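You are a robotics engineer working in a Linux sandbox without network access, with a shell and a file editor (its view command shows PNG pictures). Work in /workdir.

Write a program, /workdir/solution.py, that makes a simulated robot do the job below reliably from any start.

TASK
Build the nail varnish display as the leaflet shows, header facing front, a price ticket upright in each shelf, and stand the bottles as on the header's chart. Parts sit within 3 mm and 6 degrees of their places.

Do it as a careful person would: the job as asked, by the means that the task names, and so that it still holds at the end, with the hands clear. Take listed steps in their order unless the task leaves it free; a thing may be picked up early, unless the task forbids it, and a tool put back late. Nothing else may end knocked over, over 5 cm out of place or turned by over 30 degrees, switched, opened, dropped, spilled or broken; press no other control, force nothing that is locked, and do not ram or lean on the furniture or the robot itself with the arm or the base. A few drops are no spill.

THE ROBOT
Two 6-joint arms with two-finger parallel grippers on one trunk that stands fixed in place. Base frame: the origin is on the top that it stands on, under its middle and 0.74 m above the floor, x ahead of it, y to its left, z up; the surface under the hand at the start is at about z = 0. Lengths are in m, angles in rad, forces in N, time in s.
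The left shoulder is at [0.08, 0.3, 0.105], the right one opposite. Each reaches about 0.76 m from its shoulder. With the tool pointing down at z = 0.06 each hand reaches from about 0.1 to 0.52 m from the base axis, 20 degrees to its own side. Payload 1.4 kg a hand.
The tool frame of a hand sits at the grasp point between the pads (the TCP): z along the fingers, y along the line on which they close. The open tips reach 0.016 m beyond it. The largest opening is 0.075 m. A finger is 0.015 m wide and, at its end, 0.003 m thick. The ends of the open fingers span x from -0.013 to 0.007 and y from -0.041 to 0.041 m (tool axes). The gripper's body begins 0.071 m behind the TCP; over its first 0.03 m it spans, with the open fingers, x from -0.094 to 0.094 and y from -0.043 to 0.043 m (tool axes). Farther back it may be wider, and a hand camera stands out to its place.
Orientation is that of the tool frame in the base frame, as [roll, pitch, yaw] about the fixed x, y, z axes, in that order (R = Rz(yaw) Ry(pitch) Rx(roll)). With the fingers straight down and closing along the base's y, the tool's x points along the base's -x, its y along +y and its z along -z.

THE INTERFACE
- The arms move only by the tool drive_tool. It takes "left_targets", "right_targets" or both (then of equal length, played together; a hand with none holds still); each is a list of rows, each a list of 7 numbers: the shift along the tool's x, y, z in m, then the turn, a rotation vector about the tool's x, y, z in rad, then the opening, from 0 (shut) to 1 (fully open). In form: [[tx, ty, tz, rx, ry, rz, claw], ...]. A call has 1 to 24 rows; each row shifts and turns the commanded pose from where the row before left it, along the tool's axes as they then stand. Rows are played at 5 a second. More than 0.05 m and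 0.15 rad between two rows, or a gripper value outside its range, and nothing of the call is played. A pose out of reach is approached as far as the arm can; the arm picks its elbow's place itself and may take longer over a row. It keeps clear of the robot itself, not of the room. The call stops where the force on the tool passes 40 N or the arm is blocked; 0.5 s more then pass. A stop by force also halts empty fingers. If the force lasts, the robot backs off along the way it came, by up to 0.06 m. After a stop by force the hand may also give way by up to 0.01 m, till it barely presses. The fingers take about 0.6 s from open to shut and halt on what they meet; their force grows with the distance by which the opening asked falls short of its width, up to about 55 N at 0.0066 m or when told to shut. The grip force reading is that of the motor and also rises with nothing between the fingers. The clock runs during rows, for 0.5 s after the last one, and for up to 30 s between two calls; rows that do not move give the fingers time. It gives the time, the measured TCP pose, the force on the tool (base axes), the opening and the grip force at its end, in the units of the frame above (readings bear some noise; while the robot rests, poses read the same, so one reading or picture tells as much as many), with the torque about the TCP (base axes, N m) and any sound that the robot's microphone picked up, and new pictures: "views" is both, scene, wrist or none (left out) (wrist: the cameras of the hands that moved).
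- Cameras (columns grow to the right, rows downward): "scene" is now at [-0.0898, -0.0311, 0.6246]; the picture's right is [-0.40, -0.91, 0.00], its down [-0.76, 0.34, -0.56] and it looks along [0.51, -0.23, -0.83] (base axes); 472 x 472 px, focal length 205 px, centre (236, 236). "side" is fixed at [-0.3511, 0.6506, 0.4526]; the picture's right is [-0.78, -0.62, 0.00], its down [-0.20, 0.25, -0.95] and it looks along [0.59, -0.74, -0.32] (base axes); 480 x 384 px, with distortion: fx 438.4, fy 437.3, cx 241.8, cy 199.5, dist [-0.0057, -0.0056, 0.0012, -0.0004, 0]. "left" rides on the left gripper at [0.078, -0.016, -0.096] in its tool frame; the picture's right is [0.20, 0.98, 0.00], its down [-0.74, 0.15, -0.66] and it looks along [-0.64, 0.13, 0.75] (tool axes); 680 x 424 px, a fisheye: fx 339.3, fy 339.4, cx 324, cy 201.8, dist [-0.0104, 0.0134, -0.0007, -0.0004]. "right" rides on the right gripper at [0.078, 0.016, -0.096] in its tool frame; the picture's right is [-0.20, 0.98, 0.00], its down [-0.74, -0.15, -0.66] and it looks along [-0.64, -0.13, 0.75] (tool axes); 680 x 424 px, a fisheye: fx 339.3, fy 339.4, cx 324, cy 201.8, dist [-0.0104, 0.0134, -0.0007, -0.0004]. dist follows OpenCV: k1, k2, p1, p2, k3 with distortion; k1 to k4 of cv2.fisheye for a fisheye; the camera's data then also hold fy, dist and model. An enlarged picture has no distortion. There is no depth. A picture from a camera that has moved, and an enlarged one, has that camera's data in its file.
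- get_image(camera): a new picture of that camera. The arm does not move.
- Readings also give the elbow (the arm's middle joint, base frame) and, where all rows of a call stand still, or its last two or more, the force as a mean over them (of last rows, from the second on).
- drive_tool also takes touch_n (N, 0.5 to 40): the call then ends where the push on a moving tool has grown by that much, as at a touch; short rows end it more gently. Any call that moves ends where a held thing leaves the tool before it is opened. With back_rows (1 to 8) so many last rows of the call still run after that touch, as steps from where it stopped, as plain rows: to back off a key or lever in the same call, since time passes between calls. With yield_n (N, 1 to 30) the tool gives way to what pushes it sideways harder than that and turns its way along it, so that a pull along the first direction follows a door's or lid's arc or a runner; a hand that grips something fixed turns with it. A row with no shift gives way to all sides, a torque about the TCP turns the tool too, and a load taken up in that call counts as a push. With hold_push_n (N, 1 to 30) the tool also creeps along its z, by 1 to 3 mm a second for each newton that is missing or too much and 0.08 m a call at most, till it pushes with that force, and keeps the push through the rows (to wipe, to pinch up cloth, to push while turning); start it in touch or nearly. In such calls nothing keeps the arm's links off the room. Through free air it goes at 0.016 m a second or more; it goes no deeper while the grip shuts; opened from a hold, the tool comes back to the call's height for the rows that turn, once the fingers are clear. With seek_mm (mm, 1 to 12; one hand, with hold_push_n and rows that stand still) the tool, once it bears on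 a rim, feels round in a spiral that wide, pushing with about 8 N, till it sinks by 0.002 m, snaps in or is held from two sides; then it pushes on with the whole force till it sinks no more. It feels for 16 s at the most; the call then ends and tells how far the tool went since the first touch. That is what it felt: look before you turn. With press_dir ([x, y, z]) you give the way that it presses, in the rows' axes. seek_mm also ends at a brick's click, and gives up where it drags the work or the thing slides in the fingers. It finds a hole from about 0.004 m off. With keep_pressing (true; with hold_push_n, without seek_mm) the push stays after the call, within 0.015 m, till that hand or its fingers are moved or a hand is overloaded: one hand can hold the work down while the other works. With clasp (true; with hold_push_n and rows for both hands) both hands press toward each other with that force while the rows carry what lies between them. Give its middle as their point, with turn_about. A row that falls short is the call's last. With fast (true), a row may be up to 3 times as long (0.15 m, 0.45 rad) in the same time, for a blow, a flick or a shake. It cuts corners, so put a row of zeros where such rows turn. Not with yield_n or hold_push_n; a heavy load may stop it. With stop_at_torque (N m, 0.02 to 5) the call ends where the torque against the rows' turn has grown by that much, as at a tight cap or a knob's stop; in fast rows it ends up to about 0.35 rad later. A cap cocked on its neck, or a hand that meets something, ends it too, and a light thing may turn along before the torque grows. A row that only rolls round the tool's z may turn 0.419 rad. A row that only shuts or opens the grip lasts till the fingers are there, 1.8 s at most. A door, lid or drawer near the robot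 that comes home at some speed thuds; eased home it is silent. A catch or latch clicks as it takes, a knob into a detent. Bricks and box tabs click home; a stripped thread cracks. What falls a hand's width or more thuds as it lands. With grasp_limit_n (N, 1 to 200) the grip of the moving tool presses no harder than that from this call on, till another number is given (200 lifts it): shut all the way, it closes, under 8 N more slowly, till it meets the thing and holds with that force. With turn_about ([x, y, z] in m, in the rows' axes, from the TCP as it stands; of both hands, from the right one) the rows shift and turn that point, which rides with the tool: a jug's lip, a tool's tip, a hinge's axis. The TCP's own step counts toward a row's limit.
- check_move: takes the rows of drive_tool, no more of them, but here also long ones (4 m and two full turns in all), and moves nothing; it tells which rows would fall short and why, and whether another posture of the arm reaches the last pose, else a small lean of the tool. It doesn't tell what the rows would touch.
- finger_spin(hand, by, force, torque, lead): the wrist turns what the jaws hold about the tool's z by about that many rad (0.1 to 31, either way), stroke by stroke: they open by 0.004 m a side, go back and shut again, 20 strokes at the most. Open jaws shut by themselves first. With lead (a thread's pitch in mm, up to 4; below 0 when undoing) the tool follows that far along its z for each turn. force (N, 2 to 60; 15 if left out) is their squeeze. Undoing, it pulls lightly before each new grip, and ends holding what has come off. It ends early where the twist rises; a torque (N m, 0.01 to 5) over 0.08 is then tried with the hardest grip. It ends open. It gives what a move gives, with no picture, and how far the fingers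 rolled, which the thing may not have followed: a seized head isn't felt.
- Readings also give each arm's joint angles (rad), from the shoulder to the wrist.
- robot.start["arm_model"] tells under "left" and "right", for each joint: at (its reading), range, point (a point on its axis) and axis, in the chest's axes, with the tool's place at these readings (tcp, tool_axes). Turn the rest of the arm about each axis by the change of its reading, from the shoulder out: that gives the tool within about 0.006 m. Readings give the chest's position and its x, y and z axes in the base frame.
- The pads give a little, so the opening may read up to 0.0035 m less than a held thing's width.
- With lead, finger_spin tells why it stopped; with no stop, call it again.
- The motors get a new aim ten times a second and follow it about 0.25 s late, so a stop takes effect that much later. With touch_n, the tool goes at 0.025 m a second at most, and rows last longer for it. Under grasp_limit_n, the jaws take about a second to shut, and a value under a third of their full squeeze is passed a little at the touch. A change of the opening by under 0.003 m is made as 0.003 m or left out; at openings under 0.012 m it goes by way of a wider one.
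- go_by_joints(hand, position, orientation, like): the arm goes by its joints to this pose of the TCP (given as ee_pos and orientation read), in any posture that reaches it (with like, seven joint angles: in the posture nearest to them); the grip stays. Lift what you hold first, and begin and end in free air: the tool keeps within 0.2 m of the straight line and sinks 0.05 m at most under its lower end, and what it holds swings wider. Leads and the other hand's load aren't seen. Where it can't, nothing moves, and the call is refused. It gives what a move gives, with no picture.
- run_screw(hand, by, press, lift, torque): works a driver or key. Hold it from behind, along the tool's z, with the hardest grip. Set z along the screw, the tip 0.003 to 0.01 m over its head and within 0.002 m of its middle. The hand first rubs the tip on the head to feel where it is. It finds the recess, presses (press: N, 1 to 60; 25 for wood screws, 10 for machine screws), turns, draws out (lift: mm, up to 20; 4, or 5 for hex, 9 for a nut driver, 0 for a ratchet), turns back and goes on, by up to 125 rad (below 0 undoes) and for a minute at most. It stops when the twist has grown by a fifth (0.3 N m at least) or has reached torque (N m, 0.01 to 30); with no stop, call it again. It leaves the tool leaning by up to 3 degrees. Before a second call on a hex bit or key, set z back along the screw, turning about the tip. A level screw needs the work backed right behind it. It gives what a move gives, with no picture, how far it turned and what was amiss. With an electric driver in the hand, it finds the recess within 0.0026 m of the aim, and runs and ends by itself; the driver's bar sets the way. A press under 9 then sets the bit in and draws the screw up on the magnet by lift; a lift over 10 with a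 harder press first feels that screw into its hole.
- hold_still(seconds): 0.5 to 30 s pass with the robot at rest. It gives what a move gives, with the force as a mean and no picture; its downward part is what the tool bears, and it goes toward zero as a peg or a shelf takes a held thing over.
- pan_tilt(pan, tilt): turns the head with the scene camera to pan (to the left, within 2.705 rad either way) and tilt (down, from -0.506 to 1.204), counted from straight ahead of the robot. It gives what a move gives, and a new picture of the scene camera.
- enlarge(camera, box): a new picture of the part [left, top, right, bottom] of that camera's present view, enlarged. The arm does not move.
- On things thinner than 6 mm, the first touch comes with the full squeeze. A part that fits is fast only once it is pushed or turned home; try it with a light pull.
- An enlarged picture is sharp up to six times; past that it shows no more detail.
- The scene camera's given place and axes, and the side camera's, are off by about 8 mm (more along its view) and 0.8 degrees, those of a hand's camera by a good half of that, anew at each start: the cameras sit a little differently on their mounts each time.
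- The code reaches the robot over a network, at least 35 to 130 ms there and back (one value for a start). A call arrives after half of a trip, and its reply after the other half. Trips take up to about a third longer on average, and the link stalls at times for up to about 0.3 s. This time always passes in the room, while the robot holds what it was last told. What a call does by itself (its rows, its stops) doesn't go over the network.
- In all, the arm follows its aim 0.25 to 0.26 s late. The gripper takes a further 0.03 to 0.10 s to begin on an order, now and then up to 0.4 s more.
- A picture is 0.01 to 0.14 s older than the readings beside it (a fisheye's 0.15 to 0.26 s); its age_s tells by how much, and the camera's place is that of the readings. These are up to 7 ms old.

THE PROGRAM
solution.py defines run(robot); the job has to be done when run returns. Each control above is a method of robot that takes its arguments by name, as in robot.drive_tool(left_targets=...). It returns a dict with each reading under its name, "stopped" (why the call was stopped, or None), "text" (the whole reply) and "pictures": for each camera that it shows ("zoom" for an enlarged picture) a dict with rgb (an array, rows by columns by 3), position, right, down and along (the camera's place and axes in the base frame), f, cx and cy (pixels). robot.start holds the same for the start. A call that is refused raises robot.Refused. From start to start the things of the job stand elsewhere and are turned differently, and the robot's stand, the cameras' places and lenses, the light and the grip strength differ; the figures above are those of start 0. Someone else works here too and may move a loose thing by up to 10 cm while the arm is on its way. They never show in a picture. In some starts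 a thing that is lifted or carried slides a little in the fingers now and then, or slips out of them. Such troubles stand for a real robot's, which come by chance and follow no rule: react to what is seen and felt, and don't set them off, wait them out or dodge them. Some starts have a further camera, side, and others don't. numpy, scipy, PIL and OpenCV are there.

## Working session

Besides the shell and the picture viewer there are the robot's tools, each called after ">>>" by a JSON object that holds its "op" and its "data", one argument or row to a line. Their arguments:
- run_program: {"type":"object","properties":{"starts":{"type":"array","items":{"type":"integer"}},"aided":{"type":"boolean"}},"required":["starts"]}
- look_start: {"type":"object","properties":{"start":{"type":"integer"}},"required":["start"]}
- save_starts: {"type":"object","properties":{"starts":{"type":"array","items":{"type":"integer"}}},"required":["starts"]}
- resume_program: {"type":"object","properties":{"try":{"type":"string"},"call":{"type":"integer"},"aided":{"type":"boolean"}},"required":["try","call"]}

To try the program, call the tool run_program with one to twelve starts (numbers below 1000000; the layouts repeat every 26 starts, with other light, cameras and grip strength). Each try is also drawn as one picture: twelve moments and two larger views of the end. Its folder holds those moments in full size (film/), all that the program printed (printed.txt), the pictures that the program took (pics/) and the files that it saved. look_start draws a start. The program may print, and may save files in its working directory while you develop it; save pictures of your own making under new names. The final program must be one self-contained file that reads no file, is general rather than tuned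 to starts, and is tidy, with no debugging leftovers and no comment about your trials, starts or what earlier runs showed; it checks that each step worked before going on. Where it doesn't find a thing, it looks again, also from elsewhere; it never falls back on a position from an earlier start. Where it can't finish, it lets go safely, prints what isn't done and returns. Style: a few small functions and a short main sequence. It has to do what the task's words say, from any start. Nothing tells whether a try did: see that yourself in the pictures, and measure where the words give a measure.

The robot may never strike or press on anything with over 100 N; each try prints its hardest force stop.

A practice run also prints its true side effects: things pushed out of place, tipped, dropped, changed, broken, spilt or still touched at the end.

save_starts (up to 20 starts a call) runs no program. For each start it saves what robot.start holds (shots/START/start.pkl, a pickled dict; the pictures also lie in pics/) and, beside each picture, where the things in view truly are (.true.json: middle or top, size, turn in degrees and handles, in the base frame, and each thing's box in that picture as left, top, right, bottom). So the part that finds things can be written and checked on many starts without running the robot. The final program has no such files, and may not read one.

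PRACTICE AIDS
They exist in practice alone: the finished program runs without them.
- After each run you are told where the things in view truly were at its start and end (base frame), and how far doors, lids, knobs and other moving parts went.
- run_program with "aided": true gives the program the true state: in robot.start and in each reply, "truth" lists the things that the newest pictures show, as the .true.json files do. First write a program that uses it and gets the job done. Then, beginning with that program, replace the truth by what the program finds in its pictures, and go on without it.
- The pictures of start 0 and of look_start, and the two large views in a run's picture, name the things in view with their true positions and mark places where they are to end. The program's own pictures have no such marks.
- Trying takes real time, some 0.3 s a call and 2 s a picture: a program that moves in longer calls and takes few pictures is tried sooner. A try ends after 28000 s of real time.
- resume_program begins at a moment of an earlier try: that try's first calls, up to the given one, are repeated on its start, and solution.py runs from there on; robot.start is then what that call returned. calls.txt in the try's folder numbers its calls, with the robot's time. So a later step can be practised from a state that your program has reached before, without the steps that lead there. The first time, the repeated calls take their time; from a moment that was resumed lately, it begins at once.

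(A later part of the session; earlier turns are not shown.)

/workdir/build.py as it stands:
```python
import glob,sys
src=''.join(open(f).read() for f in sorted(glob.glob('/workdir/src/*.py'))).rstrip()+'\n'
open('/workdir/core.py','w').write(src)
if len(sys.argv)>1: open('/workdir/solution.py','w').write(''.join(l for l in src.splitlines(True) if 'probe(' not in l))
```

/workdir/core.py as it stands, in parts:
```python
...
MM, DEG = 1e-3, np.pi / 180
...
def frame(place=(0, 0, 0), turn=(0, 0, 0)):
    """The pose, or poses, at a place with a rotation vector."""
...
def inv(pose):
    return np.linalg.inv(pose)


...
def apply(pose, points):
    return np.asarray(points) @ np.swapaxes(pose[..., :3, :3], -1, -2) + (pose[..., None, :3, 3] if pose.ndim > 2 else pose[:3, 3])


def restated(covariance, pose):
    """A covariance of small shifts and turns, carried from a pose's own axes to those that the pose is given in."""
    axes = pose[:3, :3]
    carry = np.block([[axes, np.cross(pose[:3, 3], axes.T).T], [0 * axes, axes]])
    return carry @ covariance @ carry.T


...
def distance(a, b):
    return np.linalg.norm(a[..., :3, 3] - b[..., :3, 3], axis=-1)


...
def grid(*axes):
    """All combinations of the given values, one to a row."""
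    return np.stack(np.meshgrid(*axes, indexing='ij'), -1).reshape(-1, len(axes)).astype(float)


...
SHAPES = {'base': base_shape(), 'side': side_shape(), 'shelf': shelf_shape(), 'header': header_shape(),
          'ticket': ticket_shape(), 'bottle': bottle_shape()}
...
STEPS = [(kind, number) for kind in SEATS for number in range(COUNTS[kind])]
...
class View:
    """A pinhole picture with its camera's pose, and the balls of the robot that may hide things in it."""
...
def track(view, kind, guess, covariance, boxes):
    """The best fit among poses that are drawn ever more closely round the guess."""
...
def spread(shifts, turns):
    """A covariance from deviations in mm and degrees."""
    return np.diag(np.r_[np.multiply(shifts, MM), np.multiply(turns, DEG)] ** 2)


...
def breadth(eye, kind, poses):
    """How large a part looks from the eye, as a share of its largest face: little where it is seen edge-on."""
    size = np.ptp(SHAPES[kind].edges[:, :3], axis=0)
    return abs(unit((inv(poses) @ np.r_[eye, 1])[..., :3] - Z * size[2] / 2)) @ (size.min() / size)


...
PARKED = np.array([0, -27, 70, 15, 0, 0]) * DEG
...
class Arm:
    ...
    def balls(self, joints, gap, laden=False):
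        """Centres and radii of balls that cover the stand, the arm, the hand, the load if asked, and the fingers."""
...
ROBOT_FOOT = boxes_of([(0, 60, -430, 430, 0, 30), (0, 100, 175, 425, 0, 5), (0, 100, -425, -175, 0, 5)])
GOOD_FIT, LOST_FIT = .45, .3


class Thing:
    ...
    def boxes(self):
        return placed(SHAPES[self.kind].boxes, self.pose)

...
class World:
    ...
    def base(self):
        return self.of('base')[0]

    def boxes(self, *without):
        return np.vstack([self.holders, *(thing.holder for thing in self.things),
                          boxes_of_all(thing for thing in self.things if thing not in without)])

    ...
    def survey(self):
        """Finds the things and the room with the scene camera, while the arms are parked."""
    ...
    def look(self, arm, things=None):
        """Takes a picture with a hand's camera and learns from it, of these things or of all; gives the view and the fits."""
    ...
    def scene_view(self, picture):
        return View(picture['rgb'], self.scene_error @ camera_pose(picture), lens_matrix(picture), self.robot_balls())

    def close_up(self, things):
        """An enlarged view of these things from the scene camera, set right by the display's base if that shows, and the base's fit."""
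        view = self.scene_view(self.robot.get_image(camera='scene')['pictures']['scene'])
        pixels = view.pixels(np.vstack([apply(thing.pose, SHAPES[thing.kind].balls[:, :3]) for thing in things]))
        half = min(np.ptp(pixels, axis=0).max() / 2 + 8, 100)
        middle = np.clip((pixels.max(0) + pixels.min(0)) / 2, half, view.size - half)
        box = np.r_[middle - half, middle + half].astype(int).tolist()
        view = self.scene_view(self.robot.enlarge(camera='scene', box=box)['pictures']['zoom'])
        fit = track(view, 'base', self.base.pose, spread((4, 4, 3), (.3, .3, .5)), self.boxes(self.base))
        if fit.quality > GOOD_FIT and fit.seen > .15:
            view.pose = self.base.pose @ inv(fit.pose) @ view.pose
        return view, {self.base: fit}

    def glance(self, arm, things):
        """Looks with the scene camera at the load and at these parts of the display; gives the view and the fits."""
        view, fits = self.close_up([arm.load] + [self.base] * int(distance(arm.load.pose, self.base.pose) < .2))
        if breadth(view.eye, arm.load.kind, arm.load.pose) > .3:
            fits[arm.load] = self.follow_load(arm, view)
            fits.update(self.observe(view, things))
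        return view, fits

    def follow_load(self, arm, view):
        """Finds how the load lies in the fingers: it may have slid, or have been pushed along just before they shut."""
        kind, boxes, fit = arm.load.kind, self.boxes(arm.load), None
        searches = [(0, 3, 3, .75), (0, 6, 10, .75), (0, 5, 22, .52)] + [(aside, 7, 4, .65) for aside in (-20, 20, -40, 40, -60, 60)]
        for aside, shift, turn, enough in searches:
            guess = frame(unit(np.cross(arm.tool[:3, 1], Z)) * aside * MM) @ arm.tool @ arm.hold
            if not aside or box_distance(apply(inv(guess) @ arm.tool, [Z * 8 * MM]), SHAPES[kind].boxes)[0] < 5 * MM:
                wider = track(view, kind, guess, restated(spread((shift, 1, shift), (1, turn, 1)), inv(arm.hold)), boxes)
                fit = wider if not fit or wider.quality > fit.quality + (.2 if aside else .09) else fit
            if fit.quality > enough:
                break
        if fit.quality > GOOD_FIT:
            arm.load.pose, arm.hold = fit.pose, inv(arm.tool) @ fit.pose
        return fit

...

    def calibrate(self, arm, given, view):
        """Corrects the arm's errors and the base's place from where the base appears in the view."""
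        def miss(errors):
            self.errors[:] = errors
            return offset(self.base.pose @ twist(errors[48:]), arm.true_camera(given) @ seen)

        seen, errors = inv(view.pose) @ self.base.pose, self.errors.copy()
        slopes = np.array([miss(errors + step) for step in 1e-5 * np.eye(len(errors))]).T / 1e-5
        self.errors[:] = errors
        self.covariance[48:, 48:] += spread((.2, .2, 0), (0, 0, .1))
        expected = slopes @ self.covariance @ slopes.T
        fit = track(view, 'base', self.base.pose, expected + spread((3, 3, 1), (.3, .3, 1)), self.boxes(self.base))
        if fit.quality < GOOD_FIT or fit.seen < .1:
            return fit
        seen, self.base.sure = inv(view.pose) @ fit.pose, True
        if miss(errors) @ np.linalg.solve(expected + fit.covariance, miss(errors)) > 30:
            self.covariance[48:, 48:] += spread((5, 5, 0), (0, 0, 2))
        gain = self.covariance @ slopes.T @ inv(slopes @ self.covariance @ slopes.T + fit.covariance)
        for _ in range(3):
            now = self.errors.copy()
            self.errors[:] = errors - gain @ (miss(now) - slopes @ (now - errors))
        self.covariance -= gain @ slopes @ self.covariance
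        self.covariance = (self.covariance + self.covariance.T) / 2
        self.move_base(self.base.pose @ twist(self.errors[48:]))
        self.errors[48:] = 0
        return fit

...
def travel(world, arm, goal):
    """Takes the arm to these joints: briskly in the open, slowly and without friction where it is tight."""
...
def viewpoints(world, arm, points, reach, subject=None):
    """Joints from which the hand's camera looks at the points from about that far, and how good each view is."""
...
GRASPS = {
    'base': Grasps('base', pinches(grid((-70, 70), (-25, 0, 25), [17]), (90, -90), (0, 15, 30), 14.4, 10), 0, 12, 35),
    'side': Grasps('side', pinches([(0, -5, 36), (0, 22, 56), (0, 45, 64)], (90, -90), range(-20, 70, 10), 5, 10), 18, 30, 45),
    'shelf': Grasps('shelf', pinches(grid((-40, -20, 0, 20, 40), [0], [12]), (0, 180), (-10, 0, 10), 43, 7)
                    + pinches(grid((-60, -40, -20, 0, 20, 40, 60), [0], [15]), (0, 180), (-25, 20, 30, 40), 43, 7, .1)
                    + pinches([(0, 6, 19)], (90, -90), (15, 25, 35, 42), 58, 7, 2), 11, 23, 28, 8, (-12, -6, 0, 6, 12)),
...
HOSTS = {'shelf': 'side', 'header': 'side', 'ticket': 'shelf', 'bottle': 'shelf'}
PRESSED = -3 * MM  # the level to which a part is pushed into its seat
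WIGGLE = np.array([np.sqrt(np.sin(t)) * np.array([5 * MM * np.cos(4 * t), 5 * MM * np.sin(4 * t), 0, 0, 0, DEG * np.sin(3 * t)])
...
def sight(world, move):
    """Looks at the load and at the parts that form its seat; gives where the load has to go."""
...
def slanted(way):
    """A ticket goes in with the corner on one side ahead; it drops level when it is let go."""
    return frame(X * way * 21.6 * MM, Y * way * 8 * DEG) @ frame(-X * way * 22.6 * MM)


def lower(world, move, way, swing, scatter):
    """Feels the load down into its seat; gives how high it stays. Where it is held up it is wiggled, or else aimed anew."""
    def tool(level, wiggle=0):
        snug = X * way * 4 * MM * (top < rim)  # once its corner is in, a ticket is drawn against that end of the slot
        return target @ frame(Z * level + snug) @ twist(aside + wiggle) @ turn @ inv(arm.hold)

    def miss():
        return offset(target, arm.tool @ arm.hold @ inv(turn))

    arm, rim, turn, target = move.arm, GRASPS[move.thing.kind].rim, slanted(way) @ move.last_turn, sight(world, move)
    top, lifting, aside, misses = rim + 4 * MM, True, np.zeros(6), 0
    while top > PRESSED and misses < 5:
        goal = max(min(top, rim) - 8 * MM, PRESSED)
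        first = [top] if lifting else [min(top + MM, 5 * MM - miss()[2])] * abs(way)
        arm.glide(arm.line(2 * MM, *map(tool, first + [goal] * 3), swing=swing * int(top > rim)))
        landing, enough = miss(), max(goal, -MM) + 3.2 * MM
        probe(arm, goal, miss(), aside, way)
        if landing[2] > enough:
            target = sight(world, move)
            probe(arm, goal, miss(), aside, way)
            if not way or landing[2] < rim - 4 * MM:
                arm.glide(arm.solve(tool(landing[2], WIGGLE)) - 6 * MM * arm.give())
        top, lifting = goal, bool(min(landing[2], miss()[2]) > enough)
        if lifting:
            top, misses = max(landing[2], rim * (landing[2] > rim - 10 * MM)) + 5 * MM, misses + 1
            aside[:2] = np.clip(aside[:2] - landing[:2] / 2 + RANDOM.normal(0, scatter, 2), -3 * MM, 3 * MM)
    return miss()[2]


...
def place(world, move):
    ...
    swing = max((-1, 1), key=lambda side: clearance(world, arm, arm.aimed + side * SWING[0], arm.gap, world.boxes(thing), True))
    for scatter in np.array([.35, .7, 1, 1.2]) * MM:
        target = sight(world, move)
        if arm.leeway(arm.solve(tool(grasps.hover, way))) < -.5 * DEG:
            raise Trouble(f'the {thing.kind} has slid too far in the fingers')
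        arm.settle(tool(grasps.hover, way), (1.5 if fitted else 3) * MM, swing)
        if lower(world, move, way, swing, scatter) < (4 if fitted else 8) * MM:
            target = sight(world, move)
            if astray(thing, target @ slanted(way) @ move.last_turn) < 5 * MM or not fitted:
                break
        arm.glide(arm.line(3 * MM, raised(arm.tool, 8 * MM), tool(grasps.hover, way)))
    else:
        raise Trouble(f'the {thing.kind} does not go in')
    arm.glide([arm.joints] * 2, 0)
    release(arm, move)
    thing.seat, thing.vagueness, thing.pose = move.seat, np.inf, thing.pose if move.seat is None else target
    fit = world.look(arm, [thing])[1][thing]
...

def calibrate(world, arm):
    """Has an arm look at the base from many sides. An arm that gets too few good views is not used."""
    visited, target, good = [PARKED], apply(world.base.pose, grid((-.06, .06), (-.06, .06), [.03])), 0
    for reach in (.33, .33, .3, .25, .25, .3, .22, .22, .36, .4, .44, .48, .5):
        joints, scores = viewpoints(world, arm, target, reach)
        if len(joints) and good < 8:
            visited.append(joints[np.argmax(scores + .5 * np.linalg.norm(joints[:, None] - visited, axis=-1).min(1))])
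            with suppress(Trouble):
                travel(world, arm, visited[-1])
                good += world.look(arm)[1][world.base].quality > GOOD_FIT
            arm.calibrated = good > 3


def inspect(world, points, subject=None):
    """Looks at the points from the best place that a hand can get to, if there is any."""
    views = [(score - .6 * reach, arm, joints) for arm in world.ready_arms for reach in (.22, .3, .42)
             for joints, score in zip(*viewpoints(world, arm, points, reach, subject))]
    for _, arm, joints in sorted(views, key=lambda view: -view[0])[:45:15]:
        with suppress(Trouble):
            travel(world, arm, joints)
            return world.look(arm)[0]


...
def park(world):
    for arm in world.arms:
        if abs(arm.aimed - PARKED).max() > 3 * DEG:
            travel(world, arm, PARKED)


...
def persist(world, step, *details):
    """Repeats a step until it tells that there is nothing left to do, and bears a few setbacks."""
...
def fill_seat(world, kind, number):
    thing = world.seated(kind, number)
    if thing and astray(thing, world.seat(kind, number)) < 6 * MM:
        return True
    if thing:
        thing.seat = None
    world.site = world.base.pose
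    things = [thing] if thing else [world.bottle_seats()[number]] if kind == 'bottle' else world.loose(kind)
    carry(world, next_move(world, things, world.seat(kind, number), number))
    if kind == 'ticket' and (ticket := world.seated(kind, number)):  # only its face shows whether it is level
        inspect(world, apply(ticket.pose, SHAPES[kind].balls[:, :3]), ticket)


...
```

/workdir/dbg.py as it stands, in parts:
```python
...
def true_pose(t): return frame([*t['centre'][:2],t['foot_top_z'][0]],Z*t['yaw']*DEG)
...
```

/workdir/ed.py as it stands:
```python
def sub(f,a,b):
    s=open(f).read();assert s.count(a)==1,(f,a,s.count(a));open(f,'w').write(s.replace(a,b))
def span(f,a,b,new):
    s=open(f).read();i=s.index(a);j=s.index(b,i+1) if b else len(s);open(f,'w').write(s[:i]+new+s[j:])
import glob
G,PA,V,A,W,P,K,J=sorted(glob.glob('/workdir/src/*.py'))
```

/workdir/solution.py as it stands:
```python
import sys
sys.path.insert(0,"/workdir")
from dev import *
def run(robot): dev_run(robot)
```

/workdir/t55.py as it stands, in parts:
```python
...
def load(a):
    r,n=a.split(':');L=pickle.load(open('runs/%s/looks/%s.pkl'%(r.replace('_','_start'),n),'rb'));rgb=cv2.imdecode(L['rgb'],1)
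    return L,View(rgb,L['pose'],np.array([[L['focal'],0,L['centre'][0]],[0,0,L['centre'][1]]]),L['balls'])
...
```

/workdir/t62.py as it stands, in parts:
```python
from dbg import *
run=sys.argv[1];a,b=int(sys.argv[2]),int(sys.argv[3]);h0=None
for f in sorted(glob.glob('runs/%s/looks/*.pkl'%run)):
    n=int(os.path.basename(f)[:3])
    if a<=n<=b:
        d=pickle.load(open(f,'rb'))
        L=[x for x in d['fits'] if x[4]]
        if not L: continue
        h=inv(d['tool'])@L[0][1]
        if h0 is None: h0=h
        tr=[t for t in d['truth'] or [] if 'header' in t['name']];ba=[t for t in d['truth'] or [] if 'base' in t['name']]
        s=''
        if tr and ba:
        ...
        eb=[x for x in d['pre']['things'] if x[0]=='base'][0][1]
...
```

```bash
cd /workdir; cat > t63.py <<'E'
from dbg import *
# header: estimate minus truth (foot x, y; in base axes) at each look while it is held
for run in sorted(glob.glob('runs/04[57]_*'))+sorted(glob.glob('runs/04[34]_*')):
    out=[]
    for f in sorted(glob.glob(run+'/looks/*.pkl')):
        d=pickle.load(open(f,'rb'))
        L=[x for x in d['fits'] if x[4] and x[0]=='header']
        if not L: continue
        tr=[t for t in d['truth'] or [] if 'header' in t['name']];ba=[t for t in d['truth'] or [] if 'base' in t['name']]
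        if ba: B=true_pose(ba[0])
        if not tr or 'B' not in dir(): continue
        eb=[x for x in d['pre']['things'] if x[0]=='base'][0][1]
        e=(apply(inv(eb)@L[0][1],[0,0,.0675])-apply(inv(B),np.array(tr[0]['centre'])))/MM
        near=np.linalg.norm(apply(inv(eb)@L[0][1],[0,0,0])[:2]-[0,.07])<.02
        out.append('%s%s(%.0f,%.0f)'%('g' if 'g.' in f else 'w','' if near else '_',e[0],e[1]))
    if out: print(run[5:],int(run.split('start')[-1])%26,len(out),' '.join(out[:12]))
    if 'B' in dir(): del B
E
python3 t63.py
```

```text
045_start236 2 5 w_(-1,-3) g_(-2,1) w(0,-0) w(1,-0) w(1,-1)
045_start240 6 10 w_(-1,1) g_(0,2) w(-1,2) g(-3,1) w(-3,2) g(-3,1) w(-3,1) g(-2,1) w(-2,2) g(-2,1)
045_start242 8 8 w_(7,1) g_(3,4) w(6,1) g(2,1) w(4,0) g(1,1) w(4,-1) g(0,-0)
045_start252 18 5 w_(-2,-1) g_(-3,2) w(-0,-0) w(1,-0) w(1,-1)
045_start253 19 8 w_(4,1) g_(1,-0) w(2,-1) g(1,-1) w(1,-0) g(0,-0) w(1,-0) g(-0,-0)
045_start254 20 8 w_(-0,-1) g_(-0,0) w(-0,1) g(-0,1) w(-1,0) g(-1,1) w(-1,0) g(-1,0)
045_start256 22 10 w_(1,1) g_(2,-0) w(0,0) g(2,0) w(-0,-0) g(3,0) w(1,0) g(2,0) w(0,0) g(2,0)
045_start257 23 5 w_(-0,-3) g_(-0,-3) w(-0,-1) w(-0,-2) w(1,-3)
047_start238 4 8 w_(7,-1) g_(0,-2) w(3,-3) g(0,-2) w(4,-3) g(0,-2) w(3,-3) g(0,-2)
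047_start239 5 91 w_(-1,-2) g_(-3,3) w(2,-1) w(4,0) w(4,0) w(4,-0) w(4,-1) w(5,-0) w(5,0) w(5,0) w(5,-0) w(4,-0)
047_start241 7 8 w_(2,-1) g_(-0,-1) w(3,-2) g(-1,-0) w(2,-2) g(-1,-0) w(2,-1) g(-1,0)
047_start255 21 16 w_(1,-1) g_(1,-1) w(2,1) w(3,0) w(3,1) w(3,-0) w(3,0) w(2,-1) w(2,-1) w(3,-0) w(3,1) w(3,-0)
047_start259 25 63 w_(-1,1) g_(-1,3) w(-0,3) w(-5,3) w(-6,1) w(-6,1) w(-6,1) w(-5,3) w(-5,1) w(-6,1) w(-6,1) w(-6,1)
047_start270 10 10 w_(-1,0) g_(1,1) w(3,1) g(-0,0) w(1,0) g(-0,0) w(1,-1) g(0,0) w(0,0) g(-0,-1)
047_start285 25 39 w_(-0,3) g_(0,3) w(-3,2) w(-3,2) w(-3,2) w(-2,3) w(-2,2) w(-3,2) w(-3,2) w(-3,2) w(-2,2) w(-3,2)
043_start218 10 14 w_(-1,2) g_(-0,2) w(1,-1) g(0,-1) w(-0,-1) g(-0,0) w(0,-0) g(-0,0) w(2,1) g(0,1) w(0,0) g(-0,-0)
044_start215 7 8 w_(5,-1) g_(1,0) w(8,-1) g(1,1) w(-0,-1) g(0,0) w(3,0) g(0,1)
044_start217 9 14 w_(5,2) g_(-0,2) w(1,-0) g(0,0) w(1,1) g(0,1) w(0,2) g(1,1) w(1,2) g(1,1) w(3,0) g(1,-0)
044_start219 11 8 w_(2,-0) g_(-1,-2) w(3,1) g(-0,0) w(2,1) g(0,1) w(2,1) g(-0,1)
044_start220 12 10 w_(-1,2) g_(-0,1) w(1,1) g(-0,1) w(1,1) g(0,1) w(1,-1) g(-1,0) w(2,-0) g(1,0)
044_start223 15 8 w_(0,-4) g_(-1,-3) w(2,-1) g(-1,-0) w(1,1) g(-0,0) w(3,-1) g(0,-0)
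044_start224 16 8 w_(2,-0) g_(-2,-2) w(2,1) g(-1,0) w(3,-2) g(-2,-0) w(2,1) g(-1,0)
044_start225 17 5 w_(-1,0) g_(-0,-1) w(-1,1) w(-1,1) w(-0,-0)
```

```bash
cd /workdir; for s in 285 239 255; do echo == $s; awk '/MOVE header/{p=1} /MOVE ticket/{p=0} p' runs/047_start$s/log.txt | grep -v "look\|glance" | awk '{k=$4 $5 $6; if(!(k==pk && $4=="peck" && n%2==1 && 0)) print; pk=k}' | cut -c11-110 | uniq -w 0 -c >/dev/null; awk '/MOVE header/{p=1} /MOVE ticket/{p=0} p' runs/047_start$s/log.txt | grep -v "look\|glance" | cut -c11-110 | head -26; done; python3 t62.py 047_start285 1 300 | head -14 | cut -c1-150
```

```text
== 285
c912 MOVE header 0 left 1.1 (481 354 6 y-101) -> (323 57 90 y-177) pad(-22 0 115) w3 tilt 50
c936   gap 2.0 hold -0.6 -1.6 4.8 -0.2 -0.2 0.3
c954    peck goal 12 -3.5 -0.1 21.8 0.8 1.4 -0.1 aside [0. 0.] way 0
c957    peck goal 12 -3.5 -0.2 21.9 0.8 1.3 -0.2 aside [0. 0.] way 0
c965    peck goal 12 -2.3 0.4 21.1 0.9 1.3 0.0 aside [1.6 0.1] way 0
c968    peck goal 12 -1.9 0.3 21.8 0.9 1.1 0.0 aside [1.6 0.1] way 0
c976    peck goal 12 -1.7 0.9 22.2 0.7 1.4 -0.1 aside [2.7 0.4] way 0
c979    peck goal 12 -1.4 0.8 21.7 0.7 1.2 -0.1 aside [2.7 0.4] way 0
c987    peck goal 12 -1.7 -0.4 21.7 0.8 1.3 0.0 aside [3.  0.4] way 0
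c990    peck goal 12 -1.9 -0.1 21.9 0.8 1.4 0.0 aside [3.  0.4] way 0
c998    peck goal 12 -1.2 -0.6 21.8 0.7 1.3 0.2 aside [3.  0.7] way 0
c1001    peck goal 12 -0.9 -0.5 21.5 0.7 1.2 0.2 aside [3.  0.7] way 0
c1005   lower 20.4 calls 58
c1023    peck goal 12 -5.7 1.3 18.6 0.7 1.5 0.5 aside [0. 0.] way 0
c1026    peck goal 12 -5.9 1.0 18.3 0.7 1.5 0.6 aside [0. 0.] way 0
c1032    peck goal 4 -2.4 2.1 7.3 0.4 0.5 0.3 aside [0. 0.] way 0
c1035    peck goal 4 -3.2 2.3 7.9 0.5 0.6 0.1 aside [0. 0.] way 0
c1041    peck goal -3 -1.8 3.1 1.5 0.7 0.5 0.1 aside [0. 0.] way 0
c1041   lower 1.5 calls 25
c1062    peck goal 12 -4.4 0.5 24.5 1.1 1.5 -0.2 aside [0. 0.] way 0
c1065    peck goal 12 -3.6 -0.2 24.8 1.0 1.1 -0.2 aside [0. 0.] way 0
c1073    peck goal 12 -1.6 1.7 16.4 0.6 1.1 -0.0 aside [ 2.8 -0.4] way 0
c1076    peck goal 12 -1.0 2.7 16.1 0.8 1.0 -0.1 aside [ 2.8 -0.4] way 0
c1082    peck goal 4 1.2 2.7 11.7 1.6 0.5 -0.2 aside [ 2.8 -0.4] way 0
c1085    peck goal 4 1.4 2.4 11.9 1.6 0.4 -0.2 aside [ 2.8 -0.4] way 0
c1093    peck goal 12 0.3 1.7 12.1 0.3 0.1 -0.1 aside [1.9 0.3] way 0
== 239
c351 MOVE header 0 left 1.4 (519 136 7 y-75) -> (269 -29 90 y-5) pad(0 0 115) w3 tilt 50
c375   gap 2.1 hold -3.2 -0.6 0.9 0.0 -0.6 -0.1
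c395    peck goal 12 -1.1 0.7 9.2 0.4 0.3 -0.0 aside [0. 0.] way 0
c397    peck goal 4 1.1 0.5 8.7 -0.3 -0.3 0.0 aside [0. 0.] way 0
c400    peck goal 4 1.7 0.5 8.9 -0.4 -0.1 0.0 aside [0. 0.] way 0
c406    peck goal 6 0.1 0.7 8.7 -0.0 -0.2 -0.1 aside [-0.4  0.1] way 0
c408    peck goal -2 2.3 0.3 9.2 -0.8 -1.0 -0.2 aside [-0.4  0.1] way 0
c411    peck goal -2 1.9 0.1 9.1 -0.8 -0.7 -0.2 aside [-0.4  0.1] way 0
c417    peck goal 6 -1.1 0.1 9.2 -0.2 -0.2 0.1 aside [-1.8 -0. ] way 0
c419    peck goal -2 1.0 -0.1 9.3 -0.9 -0.8 -0.0 aside [-1.8 -0. ] way 0
c422    peck goal -2 0.9 -0.4 9.4 -1.0 -0.7 -0.1 aside [-1.8 -0. ] way 0
c428    peck goal 6 -2.0 -0.1 9.0 -0.0 -0.2 -0.1 aside [-2. -0.] way 0
c430    peck goal -2 -0.2 -0.2 9.4 -0.9 -0.9 -0.1 aside [-2. -0.] way 0
c433    peck goal -2 -0.4 0.2 9.6 -0.8 -0.8 -0.0 aside [-2. -0.] way 0
c439    peck goal 6 -1.7 0.7 9.3 -0.2 -0.2 -0.1 aside [-1.6  0.6] way 0
c441    peck goal -2 0.2 0.2 9.6 -1.0 -0.9 -0.1 aside [-1.6  0.6] way 0
c444    peck goal -2 0.0 0.3 9.5 -1.0 -0.8 -0.1 aside [-1.6  0.6] way 0
c448   lower 8.5 calls 60
c466    peck goal 12 0.9 0.3 9.8 0.3 0.2 0.1 aside [0. 0.] way 0
c468    peck goal 4 4.2 -0.2 9.5 -0.4 -0.8 0.2 aside [0. 0.] way 0
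c471    peck goal 4 4.0 -0.3 9.6 -0.4 -0.8 0.1 aside [0. 0.] way 0
c477    peck goal 6 -0.9 -0.6 9.2 -0.3 -0.3 0.1 aside [-3. -0.] way 0
c479    peck goal -2 1.0 -0.9 9.5 -1.2 -1.0 0.1 aside [-3. -0.] way 0
c482    peck goal -2 0.8 -0.9 9.5 -1.1 -0.8 0.1 aside [-3. -0.] way 0
c488    peck goal 7 -2.4 0.6 8.9 -0.3 -0.3 0.0 aside [-3.   0.4] way 0
c490    peck goal -1 -0.1 -0.1 9.5 -1.0 -1.1 -0.2 aside [-3.   0.4] way 0
== 255
c408 MOVE header 0 left 1.9 (542 25 5 y-86) -> (401 -35 90 y2) pad(0 0 115) w3 tilt 50
c417 TROUBLE in grab the header is not where it was
c430 survey missing []
c433 err ba(-6,104) si(46,269) si(42,325) sh(179,-45) sh(54,-161) sh(303,-28) he(-3,13) ti(2,7) ti(3
c433 scene error -2.5 2.7 1.8 -1.0 0.1 -0.3
c433 MOVE header 0 left 2.3 (542 24 5 y-87) -> (402 -35 90 y2) pad(-68 0 70) w3 tilt 50
c451   gap 2.2 hold -2.7 0.7 -0.4 0.3 0.4 -0.5
c471    peck goal 12 3.9 -1.9 21.6 -0.6 -1.3 0.2 aside [0. 0.] way 0
c474    peck goal 12 2.4 -1.2 20.4 -0.6 -1.1 0.3 aside [0. 0.] way 0
c482    peck goal 12 1.7 1.1 20.3 -0.4 -0.9 -0.0 aside [-1.6  1.3] way 0
c485    peck goal 12 3.1 2.3 21.4 -0.4 -1.3 -0.2 aside [-1.6  1.3] way 0
c493    peck goal 12 2.9 -0.4 28.6 -1.6 -1.8 0.2 aside [-2.4  0.8] way 0
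c496    peck goal 12 4.2 -2.1 29.7 -1.6 -2.6 0.1 aside [-2.4  0.8] way 0
c504    peck goal 12 -1.7 0.4 13.6 -0.0 -0.3 -0.1 aside [-3.   1.6] way 0
c506    peck goal 4 -0.9 0.1 11.0 -1.0 -0.9 0.1 aside [-3.   1.6] way 0
c509    peck goal 4 -1.5 0.1 10.7 -0.9 -0.7 0.2 aside [-3.   1.6] way 0
c517    peck goal 12 -1.4 0.4 15.4 -0.6 -0.4 0.1 aside [-2.6  1.5] way 0
c520    peck goal 12 -1.6 0.2 15.8 -0.6 -0.4 0.1 aside [-2.6  1.5] way 0
c526    peck goal 4 -3.3 0.7 10.2 -0.8 -0.5 0.2 aside [-2.6  1.5] way 0
c529    peck goal 4 -3.5 0.8 9.9 -0.8 -0.2 0.2 aside [-2.6  1.5] way 0
c533   lower 9.6 calls 69
c544   settle 6 -4.7 0.0 -2.0 0.1 -0.5 -0.4 bias 3.3 -0.4 3.7 -0.1 -0.4 0.2
c551    peck goal 12 0.3 0.7 7.7 0.3 -0.2 0.1 aside [0. 0.] way 0
c553    peck goal 4 0.2 0.1 2.4 0.1 -0.2 0.3 aside [0. 0.] way 0
c555    peck goal -3 3.1 -0.0 1.2 -0.2 -0.9 0.3 aside [0. 0.] way 0
c555   lower 1.2 calls 11
034. 0.72 hold -0.0 0.0 -0.0 -0.0 -0.0 -0.0 | est centre [225.9  24.6  76.4] true centre in base [ -84.9 -229.1   74. ] z [0.006, 0.141]
035. 0.18 hold -43.1 -0.8 1.0 -0.3 88.0 1.0 | est centre [126.9 -31.4 143.2] true centre in base [ -84.9 -229.1   74. ] z [0.006, 0.141]
114. 0.81 hold 1.2 0.5 -8.2 68.9 -1.4 165.8 | est centre [160.4  18.4  79.3] true centre in base [ -84.9 -229.1   74. ] z [0.006, 0.141]
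115. 0.79 hold 0.9 0.8 -8.1 69.1 -1.5 165.8 | est centre [ 158.  -205.1   92. ] true centre in base [ -84.9 -229.1   74. ] z [0.006, 0.141]
116. 0.79 hold -2.3 0.7 -9.9 -75.2 0.9 -163.5 | est centre [ 157.1 -211.    85.1] true centre in base [ -84.9 -229.1   74. ] z [0.006, 0.141]
117. 0.79 hold -2.2 0.7 -9.8 -74.7 1.0 -163.7 | est centre [ 150.8 -204.3   66.9] true centre in base [ -84.9 -229.1   74. ] z [0.006, 0.141]
122. 0.83 hold -59.9 0.2 12.5 -49.9 50.1 -79.6 | est centre [-103.3  193.6  105.3] true centre in base [-176.7 -219.2   74. ] z [0.006, 0.141]
123. 0.83 hold -59.7 0.6 13.1 -49.8 50.3 -79.6 | est centre [-68.6  -2.7  99.6] true centre in base [-176.7 -219.2   74. ] z [0.006, 0.141]
124. 0.87 hold -59.9 0.4 13.1 -50.4 50.6 -79.4 | est centre [-71.3  -0.  103.4] true centre in base [-176.7 -219.2   74. ] z [0.006, 0.141]
125. 0.76 hold -59.7 0.3 12.9 -50.0 50.3 -79.7 | est centre [-69.8  -0.3  79.7] true centre in base [-176.7 -219.2   74. ] z [0.006, 0.141]
126. 0.78 hold -59.6 0.4 12.6 -49.7 50.1 -79.7 | est centre [-70.    0.1  73.7] true centre in base [-176.7 -219.2   74. ] z [0.006, 0.141]
129. 0.77 hold -42.3 0.2 -18.7 0.3 49.5 -0.1 | est centre [  4.5 274.8  79.6] true centre in base [-176.7 -219.2   74. ] z [0.006, 0.141]
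130. 0.75 hold -41.9 0.7 -19.6 0.4 48.8 -0.1 | est centre [182.4 109.   86.1] true centre in base [-176.7 -219.2   74. ] z [0.006, 0.141]
131. 0.73 hold -41.8 0.4 -19.4 0.3 48.8 -0.1 | est centre [185.5 112.1  90. ] true centre in base [-176.7 -219.2   74. ] z [0.006, 0.141]Exception ignored on flushing sys.stdout:
BrokenPipeError: [Errno 32] Broken pipe
```

```bash
cd /workdir; cat > t64.py <<'E'
from dbg import *
from multiprocessing import Pool
def mk(d):
    rgb=cv2.imdecode(d['rgb'],1);f=d['focal'];c=d['centre']
    return View(rgb,d['pose'],np.array([[f,0,c[0]],[0,f,c[1]],[0,0,1]]),d['balls'])
def one(run):
    holds=None;out={k:[] for k in ('none','tight','mid','now')};q=[];B=None;n=0
    for f in sorted(glob.glob(run+'/looks/*.pkl')):
        d=pickle.load(open(f,'rb'))
        L=[k for k,x in enumerate(d['fits']) if x[4] and x[0]=='header']
        if not L: continue
        tr=[t for t in d['truth'] or [] if 'header' in t['name']];ba=[t for t in d['truth'] or [] if 'base' in t['name']]
        if ba: B=true_pose(ba[0])
        if 'g.' in f:
            if holds is None: h=inv(d['tool'])@d['fits'][L[0]][1];holds={k:h for k in out}
            continue
        if holds is None or not tr or B is None: continue
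        n+=1
        if n>3: break
        v=mk(d);eb=[x for x in d['pre']['things'] if x[0]=='base'][0][1];qq=[]
        for k,(s,t) in dict(none=(0,0),tight=(.3,.3),mid=(1,1),now=(3,3)).items():
            if s:
                fit=track(v,'header',d['tool']@holds[k],restated(spread((s,1,s),(1,t,1)),inv(holds[k])),d['boxes'][L[0]]);qq.append('%.2f'%fit.quality)
                if fit.quality>GOOD_FIT: holds[k]=inv(d['tool'])@fit.pose
            e=(apply(inv(eb)@d['tool']@holds[k],[0,0,.0675])-apply(inv(B),np.array(tr[0]['centre'])))/MM
            out[k].append(e)
        q.append('/'.join(qq))
    return run,{k:v[-1] for k,v in out.items() if v},q
if __name__=='__main__':
    R=[r for r in Pool(4).map(one,sorted(glob.glob('runs/04[3457]_*'))+sorted(glob.glob('runs/04[012]_*'))) if r[1]]
    for run,o,q in R: print(run[5:],int(run.split('start')[-1])%26,' '.join('%s(%.0f,%.0f,%.0f)'%(k,*e) for k,e in o.items()),q[-1])
    for k in R[0][1]: print(k,np.sqrt(np.mean([r[1][k]**2 for r in R],0)))
E
nproc; time python3 t64.py
```

```text
2
043_start218 10 none(0,-0,-3) tight(0,-0,-3) mid(1,-0,-3) now(-0,0,-2) 0.63/0.74/0.74
044_start215 7 none(-1,2,-2) tight(-1,-0,-2) mid(1,0,-2) now(-1,-0,2) 0.52/0.52/0.52
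044_start217 9 none(0,1,2) tight(0,2,1) mid(0,2,1) now(2,2,1) 0.67/0.66/0.68
044_start219 11 none(-0,1,0) tight(-0,1,-0) mid(0,1,-1) now(2,1,-0) 0.65/0.66/0.64
044_start220 12 none(1,-2,3) tight(1,-2,3) mid(1,-1,-2) now(1,-1,-2) 0.46/0.56/0.56
044_start223 15 none(-0,-1,1) tight(-0,-1,0) mid(2,-1,0) now(3,-1,0) 0.58/0.63/0.64
044_start224 16 none(0,0,-7) tight(0,0,-7) mid(2,0,-6) now(4,0,-7) 0.80/0.84/0.86
044_start225 17 none(1,1,-4) tight(0,0,-2) mid(-0,-0,-1) now(-0,-0,-1) 0.67/0.67/0.67
045_start236 2 none(-1,-1,-3) tight(-1,-1,-2) mid(0,-1,-0) now(1,-1,-1) 0.66/0.70/0.70
045_start240 6 none(1,3,-12) tight(0,2,-12) mid(-0,2,-12) now(-3,1,-8) 0.80/0.81/0.82
045_start242 8 none(2,2,2) tight(2,-2,1) mid(4,-1,1) now(5,-1,1) 0.52/0.53/0.54
045_start252 18 none(-0,-2,-1) tight(-0,-1,1) mid(0,-1,1) now(1,-1,0) 0.62/0.62/0.63
045_start253 19 none(-2,-0,1) tight(-2,-0,1) mid(0,-1,-1) now(2,-0,-1) 0.42/0.59/0.60
045_start254 20 none(-0,2,-2) tight(-1,0,-1) mid(-1,0,-1) now(-1,0,-1) 0.83/0.83/0.83
045_start256 22 none(1,1,10) tight(1,1,10) mid(1,1,10) now(1,0,-1) 0.34/0.44/0.80
045_start257 23 none(-1,-1,6) tight(-1,-1,6) mid(-1,-1,6) now(0,-3,-2) 0.40/0.40/0.62
047_start238 4 none(-2,-2,4) tight(-2,-3,4) mid(0,-3,4) now(5,-3,5) 0.54/0.56/0.59
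047_start239 5 none(-1,-1,1) tight(-1,-0,0) mid(-0,-0,-1) now(5,0,-1) 0.47/0.54/0.61
047_start241 7 none(0,-0,-0) tight(0,-1,-1) mid(2,-1,-1) now(3,-1,-1) 0.53/0.54/0.53
047_start255 21 none(1,0,-1) tight(1,0,-0) mid(2,0,-0) now(2,-0,-1) 0.73/0.77/0.77
047_start259 25 none(0,2,-2) tight(-0,3,-2) mid(-1,2,-1) now(-1,2,-1) 0.76/0.79/0.81
047_start270 10 none(2,-1,-4) tight(2,-0,-4) mid(3,-0,-3) now(1,-0,-3) 0.56/0.66/0.66
047_start285 25 none(-2,1,-1) tight(-2,2,-1) mid(-3,2,-1) now(-3,2,-1) 0.67/0.67/0.67
none [1.133 1.373 4.353]
tight [1.16  1.402 4.162]
mid [1.435 1.229 3.932]
now [2.564 1.244 2.81 ]
real	0m17.280s
user	0m30.346s
sys	0m2.358s
```

```bash
cd /workdir; sed -e "s/('none','tight','mid','now')/('none','a','b','c','d')/" -e "s/dict(none=(0,0),tight=(.3,.3),mid=(1,1),now=(3,3))/dict(none=(0,0),a=(.3,.3),b=(.3,1),c=(.3,3),d=(.1,.6))/" -e "s/restated(spread((s,1,s),(1,t,1)),inv(holds\[k\]))/restated(spread((s,1,4),(1,t,1)),frame(inv(holds[k])[:3,3]))/" -e "s/n>3/n>6/" t64.py > t65.py; python3 t65.py; grep -n "def restated" -A8 src/1_geometry.py
```

```text
043_start218 10 none(0,-0,-2) a(0,-0,-1) b(1,-0,-2) c(1,-0,-3) d(1,-0,-2) 0.72/0.73/0.73/0.72
044_start215 7 none(-1,2,-2) a(-1,-0,1) b(-1,-0,2) c(-1,-0,2) d(-1,-0,2) 0.53/0.52/0.53/0.52
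044_start217 9 none(2,-1,1) a(2,1,1) b(2,0,1) c(2,1,1) d(2,1,1) 0.64/0.63/0.64/0.65
044_start219 11 none(-0,1,0) a(-0,1,-1) b(0,1,-1) c(1,1,-1) d(-0,1,-1) 0.65/0.64/0.63/0.62
044_start220 12 none(2,-2,3) a(1,-1,-2) b(1,-1,-2) c(1,-1,-2) d(1,-1,-2) 0.57/0.57/0.57/0.56
044_start223 15 none(-0,-1,1) a(-0,-1,0) b(-0,-1,0) c(-0,-1,0) d(-0,-1,0) 0.58/0.58/0.58/0.58
044_start224 16 none(0,0,-7) a(0,0,-11) b(1,0,-10) c(3,1,-6) d(1,0,-10) 0.81/0.82/0.85/0.81
044_start225 17 none(1,1,-4) a(-0,0,-1) b(-0,-0,-1) c(-0,-0,-1) d(-0,0,-1) 0.66/0.67/0.67/0.67
045_start236 2 none(-1,-1,-3) a(-1,-1,-0) b(-1,-1,-0) c(-1,-1,-0) d(-1,-1,-0) 0.69/0.68/0.68/0.69
045_start240 6 none(1,4,-12) a(1,2,-14) b(1,2,-13) c(-2,2,-9) d(1,2,-12) 0.81/0.81/0.83/0.82
045_start242 8 none(2,2,2) a(2,-2,1) b(2,-1,1) c(2,-2,5) d(2,-2,1) 0.52/0.53/0.51/0.52
045_start252 18 none(-0,-2,-1) a(-1,-1,1) b(-1,-1,1) c(-1,-1,1) d(-1,-1,1) 0.62/0.62/0.62/0.62
045_start253 19 none(-2,-0,1) a(-2,-1,-1) b(-2,-1,-2) c(-1,-1,-1) d(-2,-1,-2) 0.57/0.57/0.56/0.55
045_start254 20 none(-0,2,-2) a(-1,0,-1) b(-1,0,-1) c(-1,0,-1) d(-1,0,-1) 0.83/0.83/0.83/0.83
045_start256 22 none(0,1,10) a(0,0,-1) b(0,0,-1) c(0,0,-1) d(0,0,-1) 0.81/0.81/0.81/0.81
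045_start257 23 none(-1,-1,6) a(-1,-3,-2) b(-1,-3,-2) c(-1,-3,-2) d(-1,-3,-2) 0.60/0.60/0.59/0.60
047_start238 4 none(-2,-2,4) a(-2,-3,-1) b(-2,-3,-1) c(-2,-3,-1) d(-2,-3,-1) 0.56/0.56/0.56/0.55
047_start239 5 none(-1,-1,0) a(-1,-1,-1) b(-1,-1,-2) c(-1,-1,-2) d(-1,-1,-2) 0.51/0.51/0.51/0.51
047_start241 7 none(0,-0,-0) a(0,-1,-1) b(0,-1,-1) c(0,-1,-1) d(-0,-1,-1) 0.54/0.53/0.53/0.53
047_start255 21 none(1,-0,-1) a(1,-1,-1) b(1,-1,-1) c(1,-1,-1) d(0,-1,-1) 0.75/0.75/0.76/0.75
047_start259 25 none(1,4,-3) a(0,4,-2) b(-0,3,-1) c(-0,3,-1) d(0,4,-2) 0.79/0.81/0.81/0.80
047_start270 10 none(2,0,-4) a(2,-0,-3) b(3,-0,-3) c(3,-0,-3) d(3,-0,-3) 0.65/0.66/0.65/0.65
047_start285 25 none(-2,2,-1) a(-2,2,-1) b(-3,2,-1) c(-2,2,-1) d(-2,3,-1) 0.69/0.69/0.68/0.67
none [1.205 1.586 4.324]
a [1.194 1.563 3.851]
b [1.275 1.478 3.62 ]
c [1.459 1.49  2.868]
d [1.24  1.516 3.556]
61:def restated(covariance, pose):
62-    """A covariance of small shifts and turns, carried from a pose's own axes to those that the pose is given in."""
63-    axes = pose[:3, :3]
64-    carry = np.block([[axes, np.cross(pose[:3, 3], axes.T).T], [0 * axes, axes]])
65-    return carry @ covariance @ carry.T
66-
67-
68-def yaw_of(pose):
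69-    return np.arctan2(pose[1, 0], pose[0, 0])
```

```bash
cd /workdir; python3 - <<'E'
from ed import *
sub(W,"""        kind, boxes, fit = arm.load.kind, self.boxes(arm.load), None
""","""        kind, boxes, fit = arm.load.kind, self.boxes(arm.load), None
        edge_on = kind == 'header' and breadth(view.eye, kind, arm.load.pose) < .3  # its plain end does not tell how far off it is
        pads = frame(inv(arm.hold)[:3, 3]) if edge_on else inv(arm.hold)
""")
sub(W,"restated(spread((shift, 1, shift), (1, turn, 1)), inv(arm.hold))","restated(spread((.3 if edge_on else shift, 1, shift), (1, turn, 1)), pads)")
span(W,"    def close_up(self, things):","    def glance",'''    def enlarged(self, things):
        """An enlarged view of these things from the scene camera."""
        view = self.scene_view(self.robot.get_image(camera='scene')['pictures']['scene'])
        pixels = view.pixels(np.vstack([apply(thing.pose, SHAPES[thing.kind].balls[:, :3]) for thing in things]))
        half = min(np.ptp(pixels, axis=0).max() / 2 + 8, 100)
        middle = np.clip((pixels.max(0) + pixels.min(0)) / 2, half, view.size - half)
        box = np.r_[middle - half, middle + half].astype(int).tolist()
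        return self.scene_view(self.robot.enlarge(camera='scene', box=box)['pictures']['zoom'])

    def base_has_gone(self):
        """Whether the scene camera misses the base where it found it."""
        fit = track(self.enlarged([self.base]), 'base', self.base.surveyed, BASE_SPREAD, self.boxes(self.base))
        return fit.quality < LOST_FIT and fit.seen > .3

    def close_up(self, things):
        """An enlarged view that is set right by the display's base, if that shows, and the base's fit."""
        view = self.enlarged(things)
        fit = track(view, 'base', self.base.pose, BASE_SPREAD, self.boxes(self.base))
        if fit.quality > GOOD_FIT and fit.seen > .15:
            view.pose = self.base.pose @ inv(fit.pose) @ view.pose
        return view, {self.base: fit}

''')
sub(W,"GOOD_FIT, LOST_FIT = .45, .3\n","GOOD_FIT, LOST_FIT = .45, .3\nBASE_SPREAD = spread((4, 4, 3), (.3, .3, .5))  # how far from its place the scene camera may see the base\n")
span(J,"def calibrate","def inspect",'''def calibrate(world, arm):
    """Has an arm look at the base from many sides. An arm that gets too few good views is not used."""
    visited, good = [PARKED], 0
    for reach in (.33, .33, .3, .25, .25, .3, .22, .22, .3, .36, .4, .44, .48, .5):
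        joints, scores = viewpoints(world, arm, apply(world.base.pose, grid((-.06, .06), (-.06, .06), [.03])), reach)
        if len(joints) and good < 8:
            visited.append(joints[np.argmax(scores + .5 * np.linalg.norm(joints[:, None] - visited, axis=-1).min(1))])
            with suppress(Trouble):
                travel(world, arm, visited[-1])
                if world.base_has_gone():
                    park(world)
                    world.survey()
                else:
                    good += world.look(arm)[1][world.base].quality > GOOD_FIT
            arm.calibrated = good > 3


''')
sub(J,"""    world.site = world.base.pose
    things =""","""    if (kind, number) == STEPS[0] and distance(world.site, world.base.pose) > 20 * MM:  # the bare base has been shifted
        world.site = None
        return persist(world, set_up_base)
    world.site = world.base.pose
    things =""")
sub(K,"""PRESSED =""","""GROPES = np.outer([0, 1, -1, 2, -2, 0], [4 * MM, 2.2 * MM])  # beside its aim, where the header is tried along and across its slots
PRESSED =""")
sub(K,"""    arm, rim, turn, target = move.arm, GRASPS[move.thing.kind].rim, slanted(way) @ move.last_turn, sight(world, move)
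    top, lifting, aside, misses = rim + 4 * MM, True, np.zeros(6), 0
    while top > PRESSED and misses < 5:
        goal = max(min(top, rim) - 8 * MM, PRESSED)
""","""    arm, rim, target = move.arm, GRASPS[move.thing.kind].rim, sight(world, move)
    top, lifting, aside, misses = rim + 4 * MM, True, np.zeros(6), np.zeros(2, int)
    while top > PRESSED and misses.max() < 5:
        turn = frame([*GROPES[misses, [0, 1]] * (move.thing.kind == 'header'), 0]) @ slanted(way) @ move.last_turn
        goal = max(min(top, rim) - 8 * MM, PRESSED)
""")
sub(K,"""            top, misses = max(landing[2], rim * (landing[2] > rim - 10 * MM)) + 5 * MM, misses + 1
""","""            on_rim = int(landing[2] > rim - 8 * MM)
            top = max(landing[2], rim * on_rim) + 5 * MM
            misses[on_rim] += 1
""")
sub(K,"< 5 * MM or not fitted","< (5 if way else 7) * MM or not fitted")
E
python3 build.py; grep -v "peck\|CHECKPOINT" runs/047_start285/log.txt | awk '/left the fingers/{p=1} p' | cut -c6-150 | head -90; grep -B8 "left the fingers" runs/047_start285/log.txt | cut -c6-170
```

```text
 270 c147 TROUBLE in sight the shelf has left the fingers
 278 c160 survey missing ['shelf']
 295 c163 look 037 left  
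 302 c166 look 038 left  
 310 c169 look 039 left ba:0.60/0.36 
 320 c174 look 040 left  
 330 c179 look 041 left  
 336 c182 look 042 left  
 345 c185 look 043 left  
 359 c192 look 044 right ba:0.77/0.44 
 381 c197 look 045 left ba:0.78/0.46 
 393 c200 look 046 left ba:0.67/0.15 
 405 c205 look 047 left ba:0.62/0.51 
 414 c208 look 048 left ba:0.73/0.86 
 426 c213 look 049 left  
 435 c216 look 050 left ba:0.72/0.22 
 448 c221 look 051 left ba:0.70/0.42 he:0.39/0.46 
 457 c224 look 052 left  
 472 c229 look 053 left  
 478 c232 look 054 left  
 485 c235 look 055 left  
 499 c240 look 056 right ba:0.77/0.57 
 512 c245 look 057 right ba:0.87/0.13 
 522 c248 look 058 right  
 536 c253 look 059 left  
 549 c258 look 060 left  
 557 c261 look 061 left ba:0.71/0.16 
 557 c261 err ba(4,-3) si(2,-5) si(1,-2) sh(262,256) sh(8,-2) sh(5,-3) he(5,-4) ti(4,-1) ti(2,-1) ti(2,-2) bo(1,-2) bo(5,-3) bo(7,-6) bo(2,-1) bo
 557 c261 scene error 0.8 -3.2 -7.6 -0.0 0.3 0.4
 557 c261 TROUBLE in refresh not found: shelf
 568 c272 survey missing ['shelf']
 588 c275 look 063 left ba:0.83/0.38 
 602 c278 look 064 left  
 608 c281 look 065 left  
 617 c284 look 066 left ba:0.60/0.45 
 628 c289 look 067 left ba:0.69/0.29 
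 643 c294 look 068 left  
 655 c297 look 069 left  
 664 c300 look 070 left ba:0.65/0.23 
 681 c305 look 071 right ba:0.77/0.40 
 701 c310 look 072 left ba:0.70/0.63 
 711 c313 look 073 left  
 725 c318 look 074 left  
 737 c323 look 075 left  
 742 c326 look 076 left  
 750 c329 look 077 left  
 755 c332 look 078 left  
 760 c335 look 079 left  
 775 c342 look 080 right  
 796 c351 look 081 left ba:0.77/0.89 
 812 c356 look 082 left  
 825 c361 look 083 right  
 843 c368 look 084 left  
 852 c371 look 085 left ba:0.77/0.37 
 863 c374 look 086 left ba:0.72/0.21 
 882 c383 look 087 right  
 882 c383 err ba(4,-3) si(2,-2) si(1,-3) sh(262,257) sh(8,-1) sh(6,-5) he(5,-2) ti(-1,-3) ti(-7,-4) ti(-0,-5) bo(1,-2) bo(5,-3) bo(1,-3) bo(2,-1)
 882 c383 scene error -0.8 -2.7 -6.1 0.1 0.4 0.3
 882 c383 TROUBLE in refresh not found: shelf
 895 c396 survey missing ['shelf']
 916 c399 look 089 left  
 922 c402 look 090 left  
 931 c405 look 091 left  
 938 c408 look 092 left ba:0.65/0.44 
 944 c411 look 093 left ba:0.56/0.26 
 953 c414 look 094 left  
 960 c417 look 095 left  
 968 c420 look 096 left ba:0.46/0.23 
 977 c423 look 097 left ba:0.71/0.74 
 993 c428 look 098 right ba:0.72/0.45 
1010 c433 look 099 left  
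1016 c436 look 100 left ba:0.75/0.27 
1023 c439 look 101 left  
1036 c444 look 102 left  
1041 c447 look 103 left  
1057 c454 look 104 right  
1075 c459 look 105 left  
1087 c464 look 106 right ti:0.41/0.43 
1104 c469 look 107 left ba:0.67/0.24 
1115 c472 look 108 left  
1122 c475 look 109 left  
1136 c480 look 110 right ba:0.71/0.70 
1147 c483 look 111 right ba:0.77/0.70 
1150 c486 look 112 right ba:0.77/0.58 
1150 c486 err ba(4,-3) si(3,-3) si(2,-2) sh(74,-4) sh(6,-1) sh(7,-3) he(5,-2) ti(-1,-3) ti(1,-1) ti(-0,-5) bo(1,-2) bo(5,-3) bo(1,-3) bo(2,-1) bo
1150 c486 scene error -0.7 -3.3 -7.3 0.1 0.2 0.4
1150 c486 MOVE shelf None left 2.3 (206 144 2 y39) -> (247 364 0 y-117) pad(20 0 15) w43 tilt 20
1169 c495 look 113 left ba:0.77/0.28 sh:0.85/0.98 
1180 c504 look 114 left ba:0.66/0.31 sh*:0.81/0.91 
1180 c504   gap 42.3 hold 1.8 -0.3 -0.4 -0.8 -0.2 -0.1
 211 c126 MOVE shelf None left 1.8 (136 150 1 y29) -> (190 417 0 y-64) pad(0 0 15) w43 tilt -25
 255 c135 look 033 left sh:0.86/0.94 
 266 c144 look 034 left sh*:0.72/0.74 
 266 c144   gap 42.5 hold 0.8 -0.2 -0.6 -0.2 0.0 0.1
 270 c146 STOPPED stopped in row 7 (left hand): the held thing left the tool; the commanded pose is now the measured one
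 270 c146 TEXT stopped in row 7 (left hand): the held thing left the tool; the commanded pose is now the measured one
 270 c146 TROUBLE in place left arm: stopped in row 7 (left hand): the held thing left the tool; the commanded pose is now the measured one
 270 c147 look 035 left ba:0.77/0.48 sh*:0.18/1.00 
 270 c147 TROUBLE in sight the shelf has left the fingers

1677 c831   placed 1.2 1.0 0.4 0.0 -0.6 0.1
1677 c831 MOVE shelf 2 left 1.2 (348 406 0 y101) -> (322 88 86 y-177) pad(0 0 15) w43 tilt 20
1691 c840 look 158 left ba:0.59/0.29 sh:0.90/0.86 
1702 c849 look 159 left ba:0.57/0.32 sh*:0.82/0.80 si0:0.54/0.07 
1702 c849   gap 42.0 hold -2.5 -0.5 -2.0 0.4 0.2 -0.2
1705 c851 STOPPED stopped in row 10 (left hand): the held thing left the tool; the commanded pose is now the measured one
1705 c851 TROUBLE in place left arm: stopped in row 10 (left hand): the held thing left the tool; the commanded pose is now the measured one
1705 c852 look 160 left ba:0.64/0.19 sh*:0.05/0.62 
1705 c852 TROUBLE in sight the shelf has left the fingers
```

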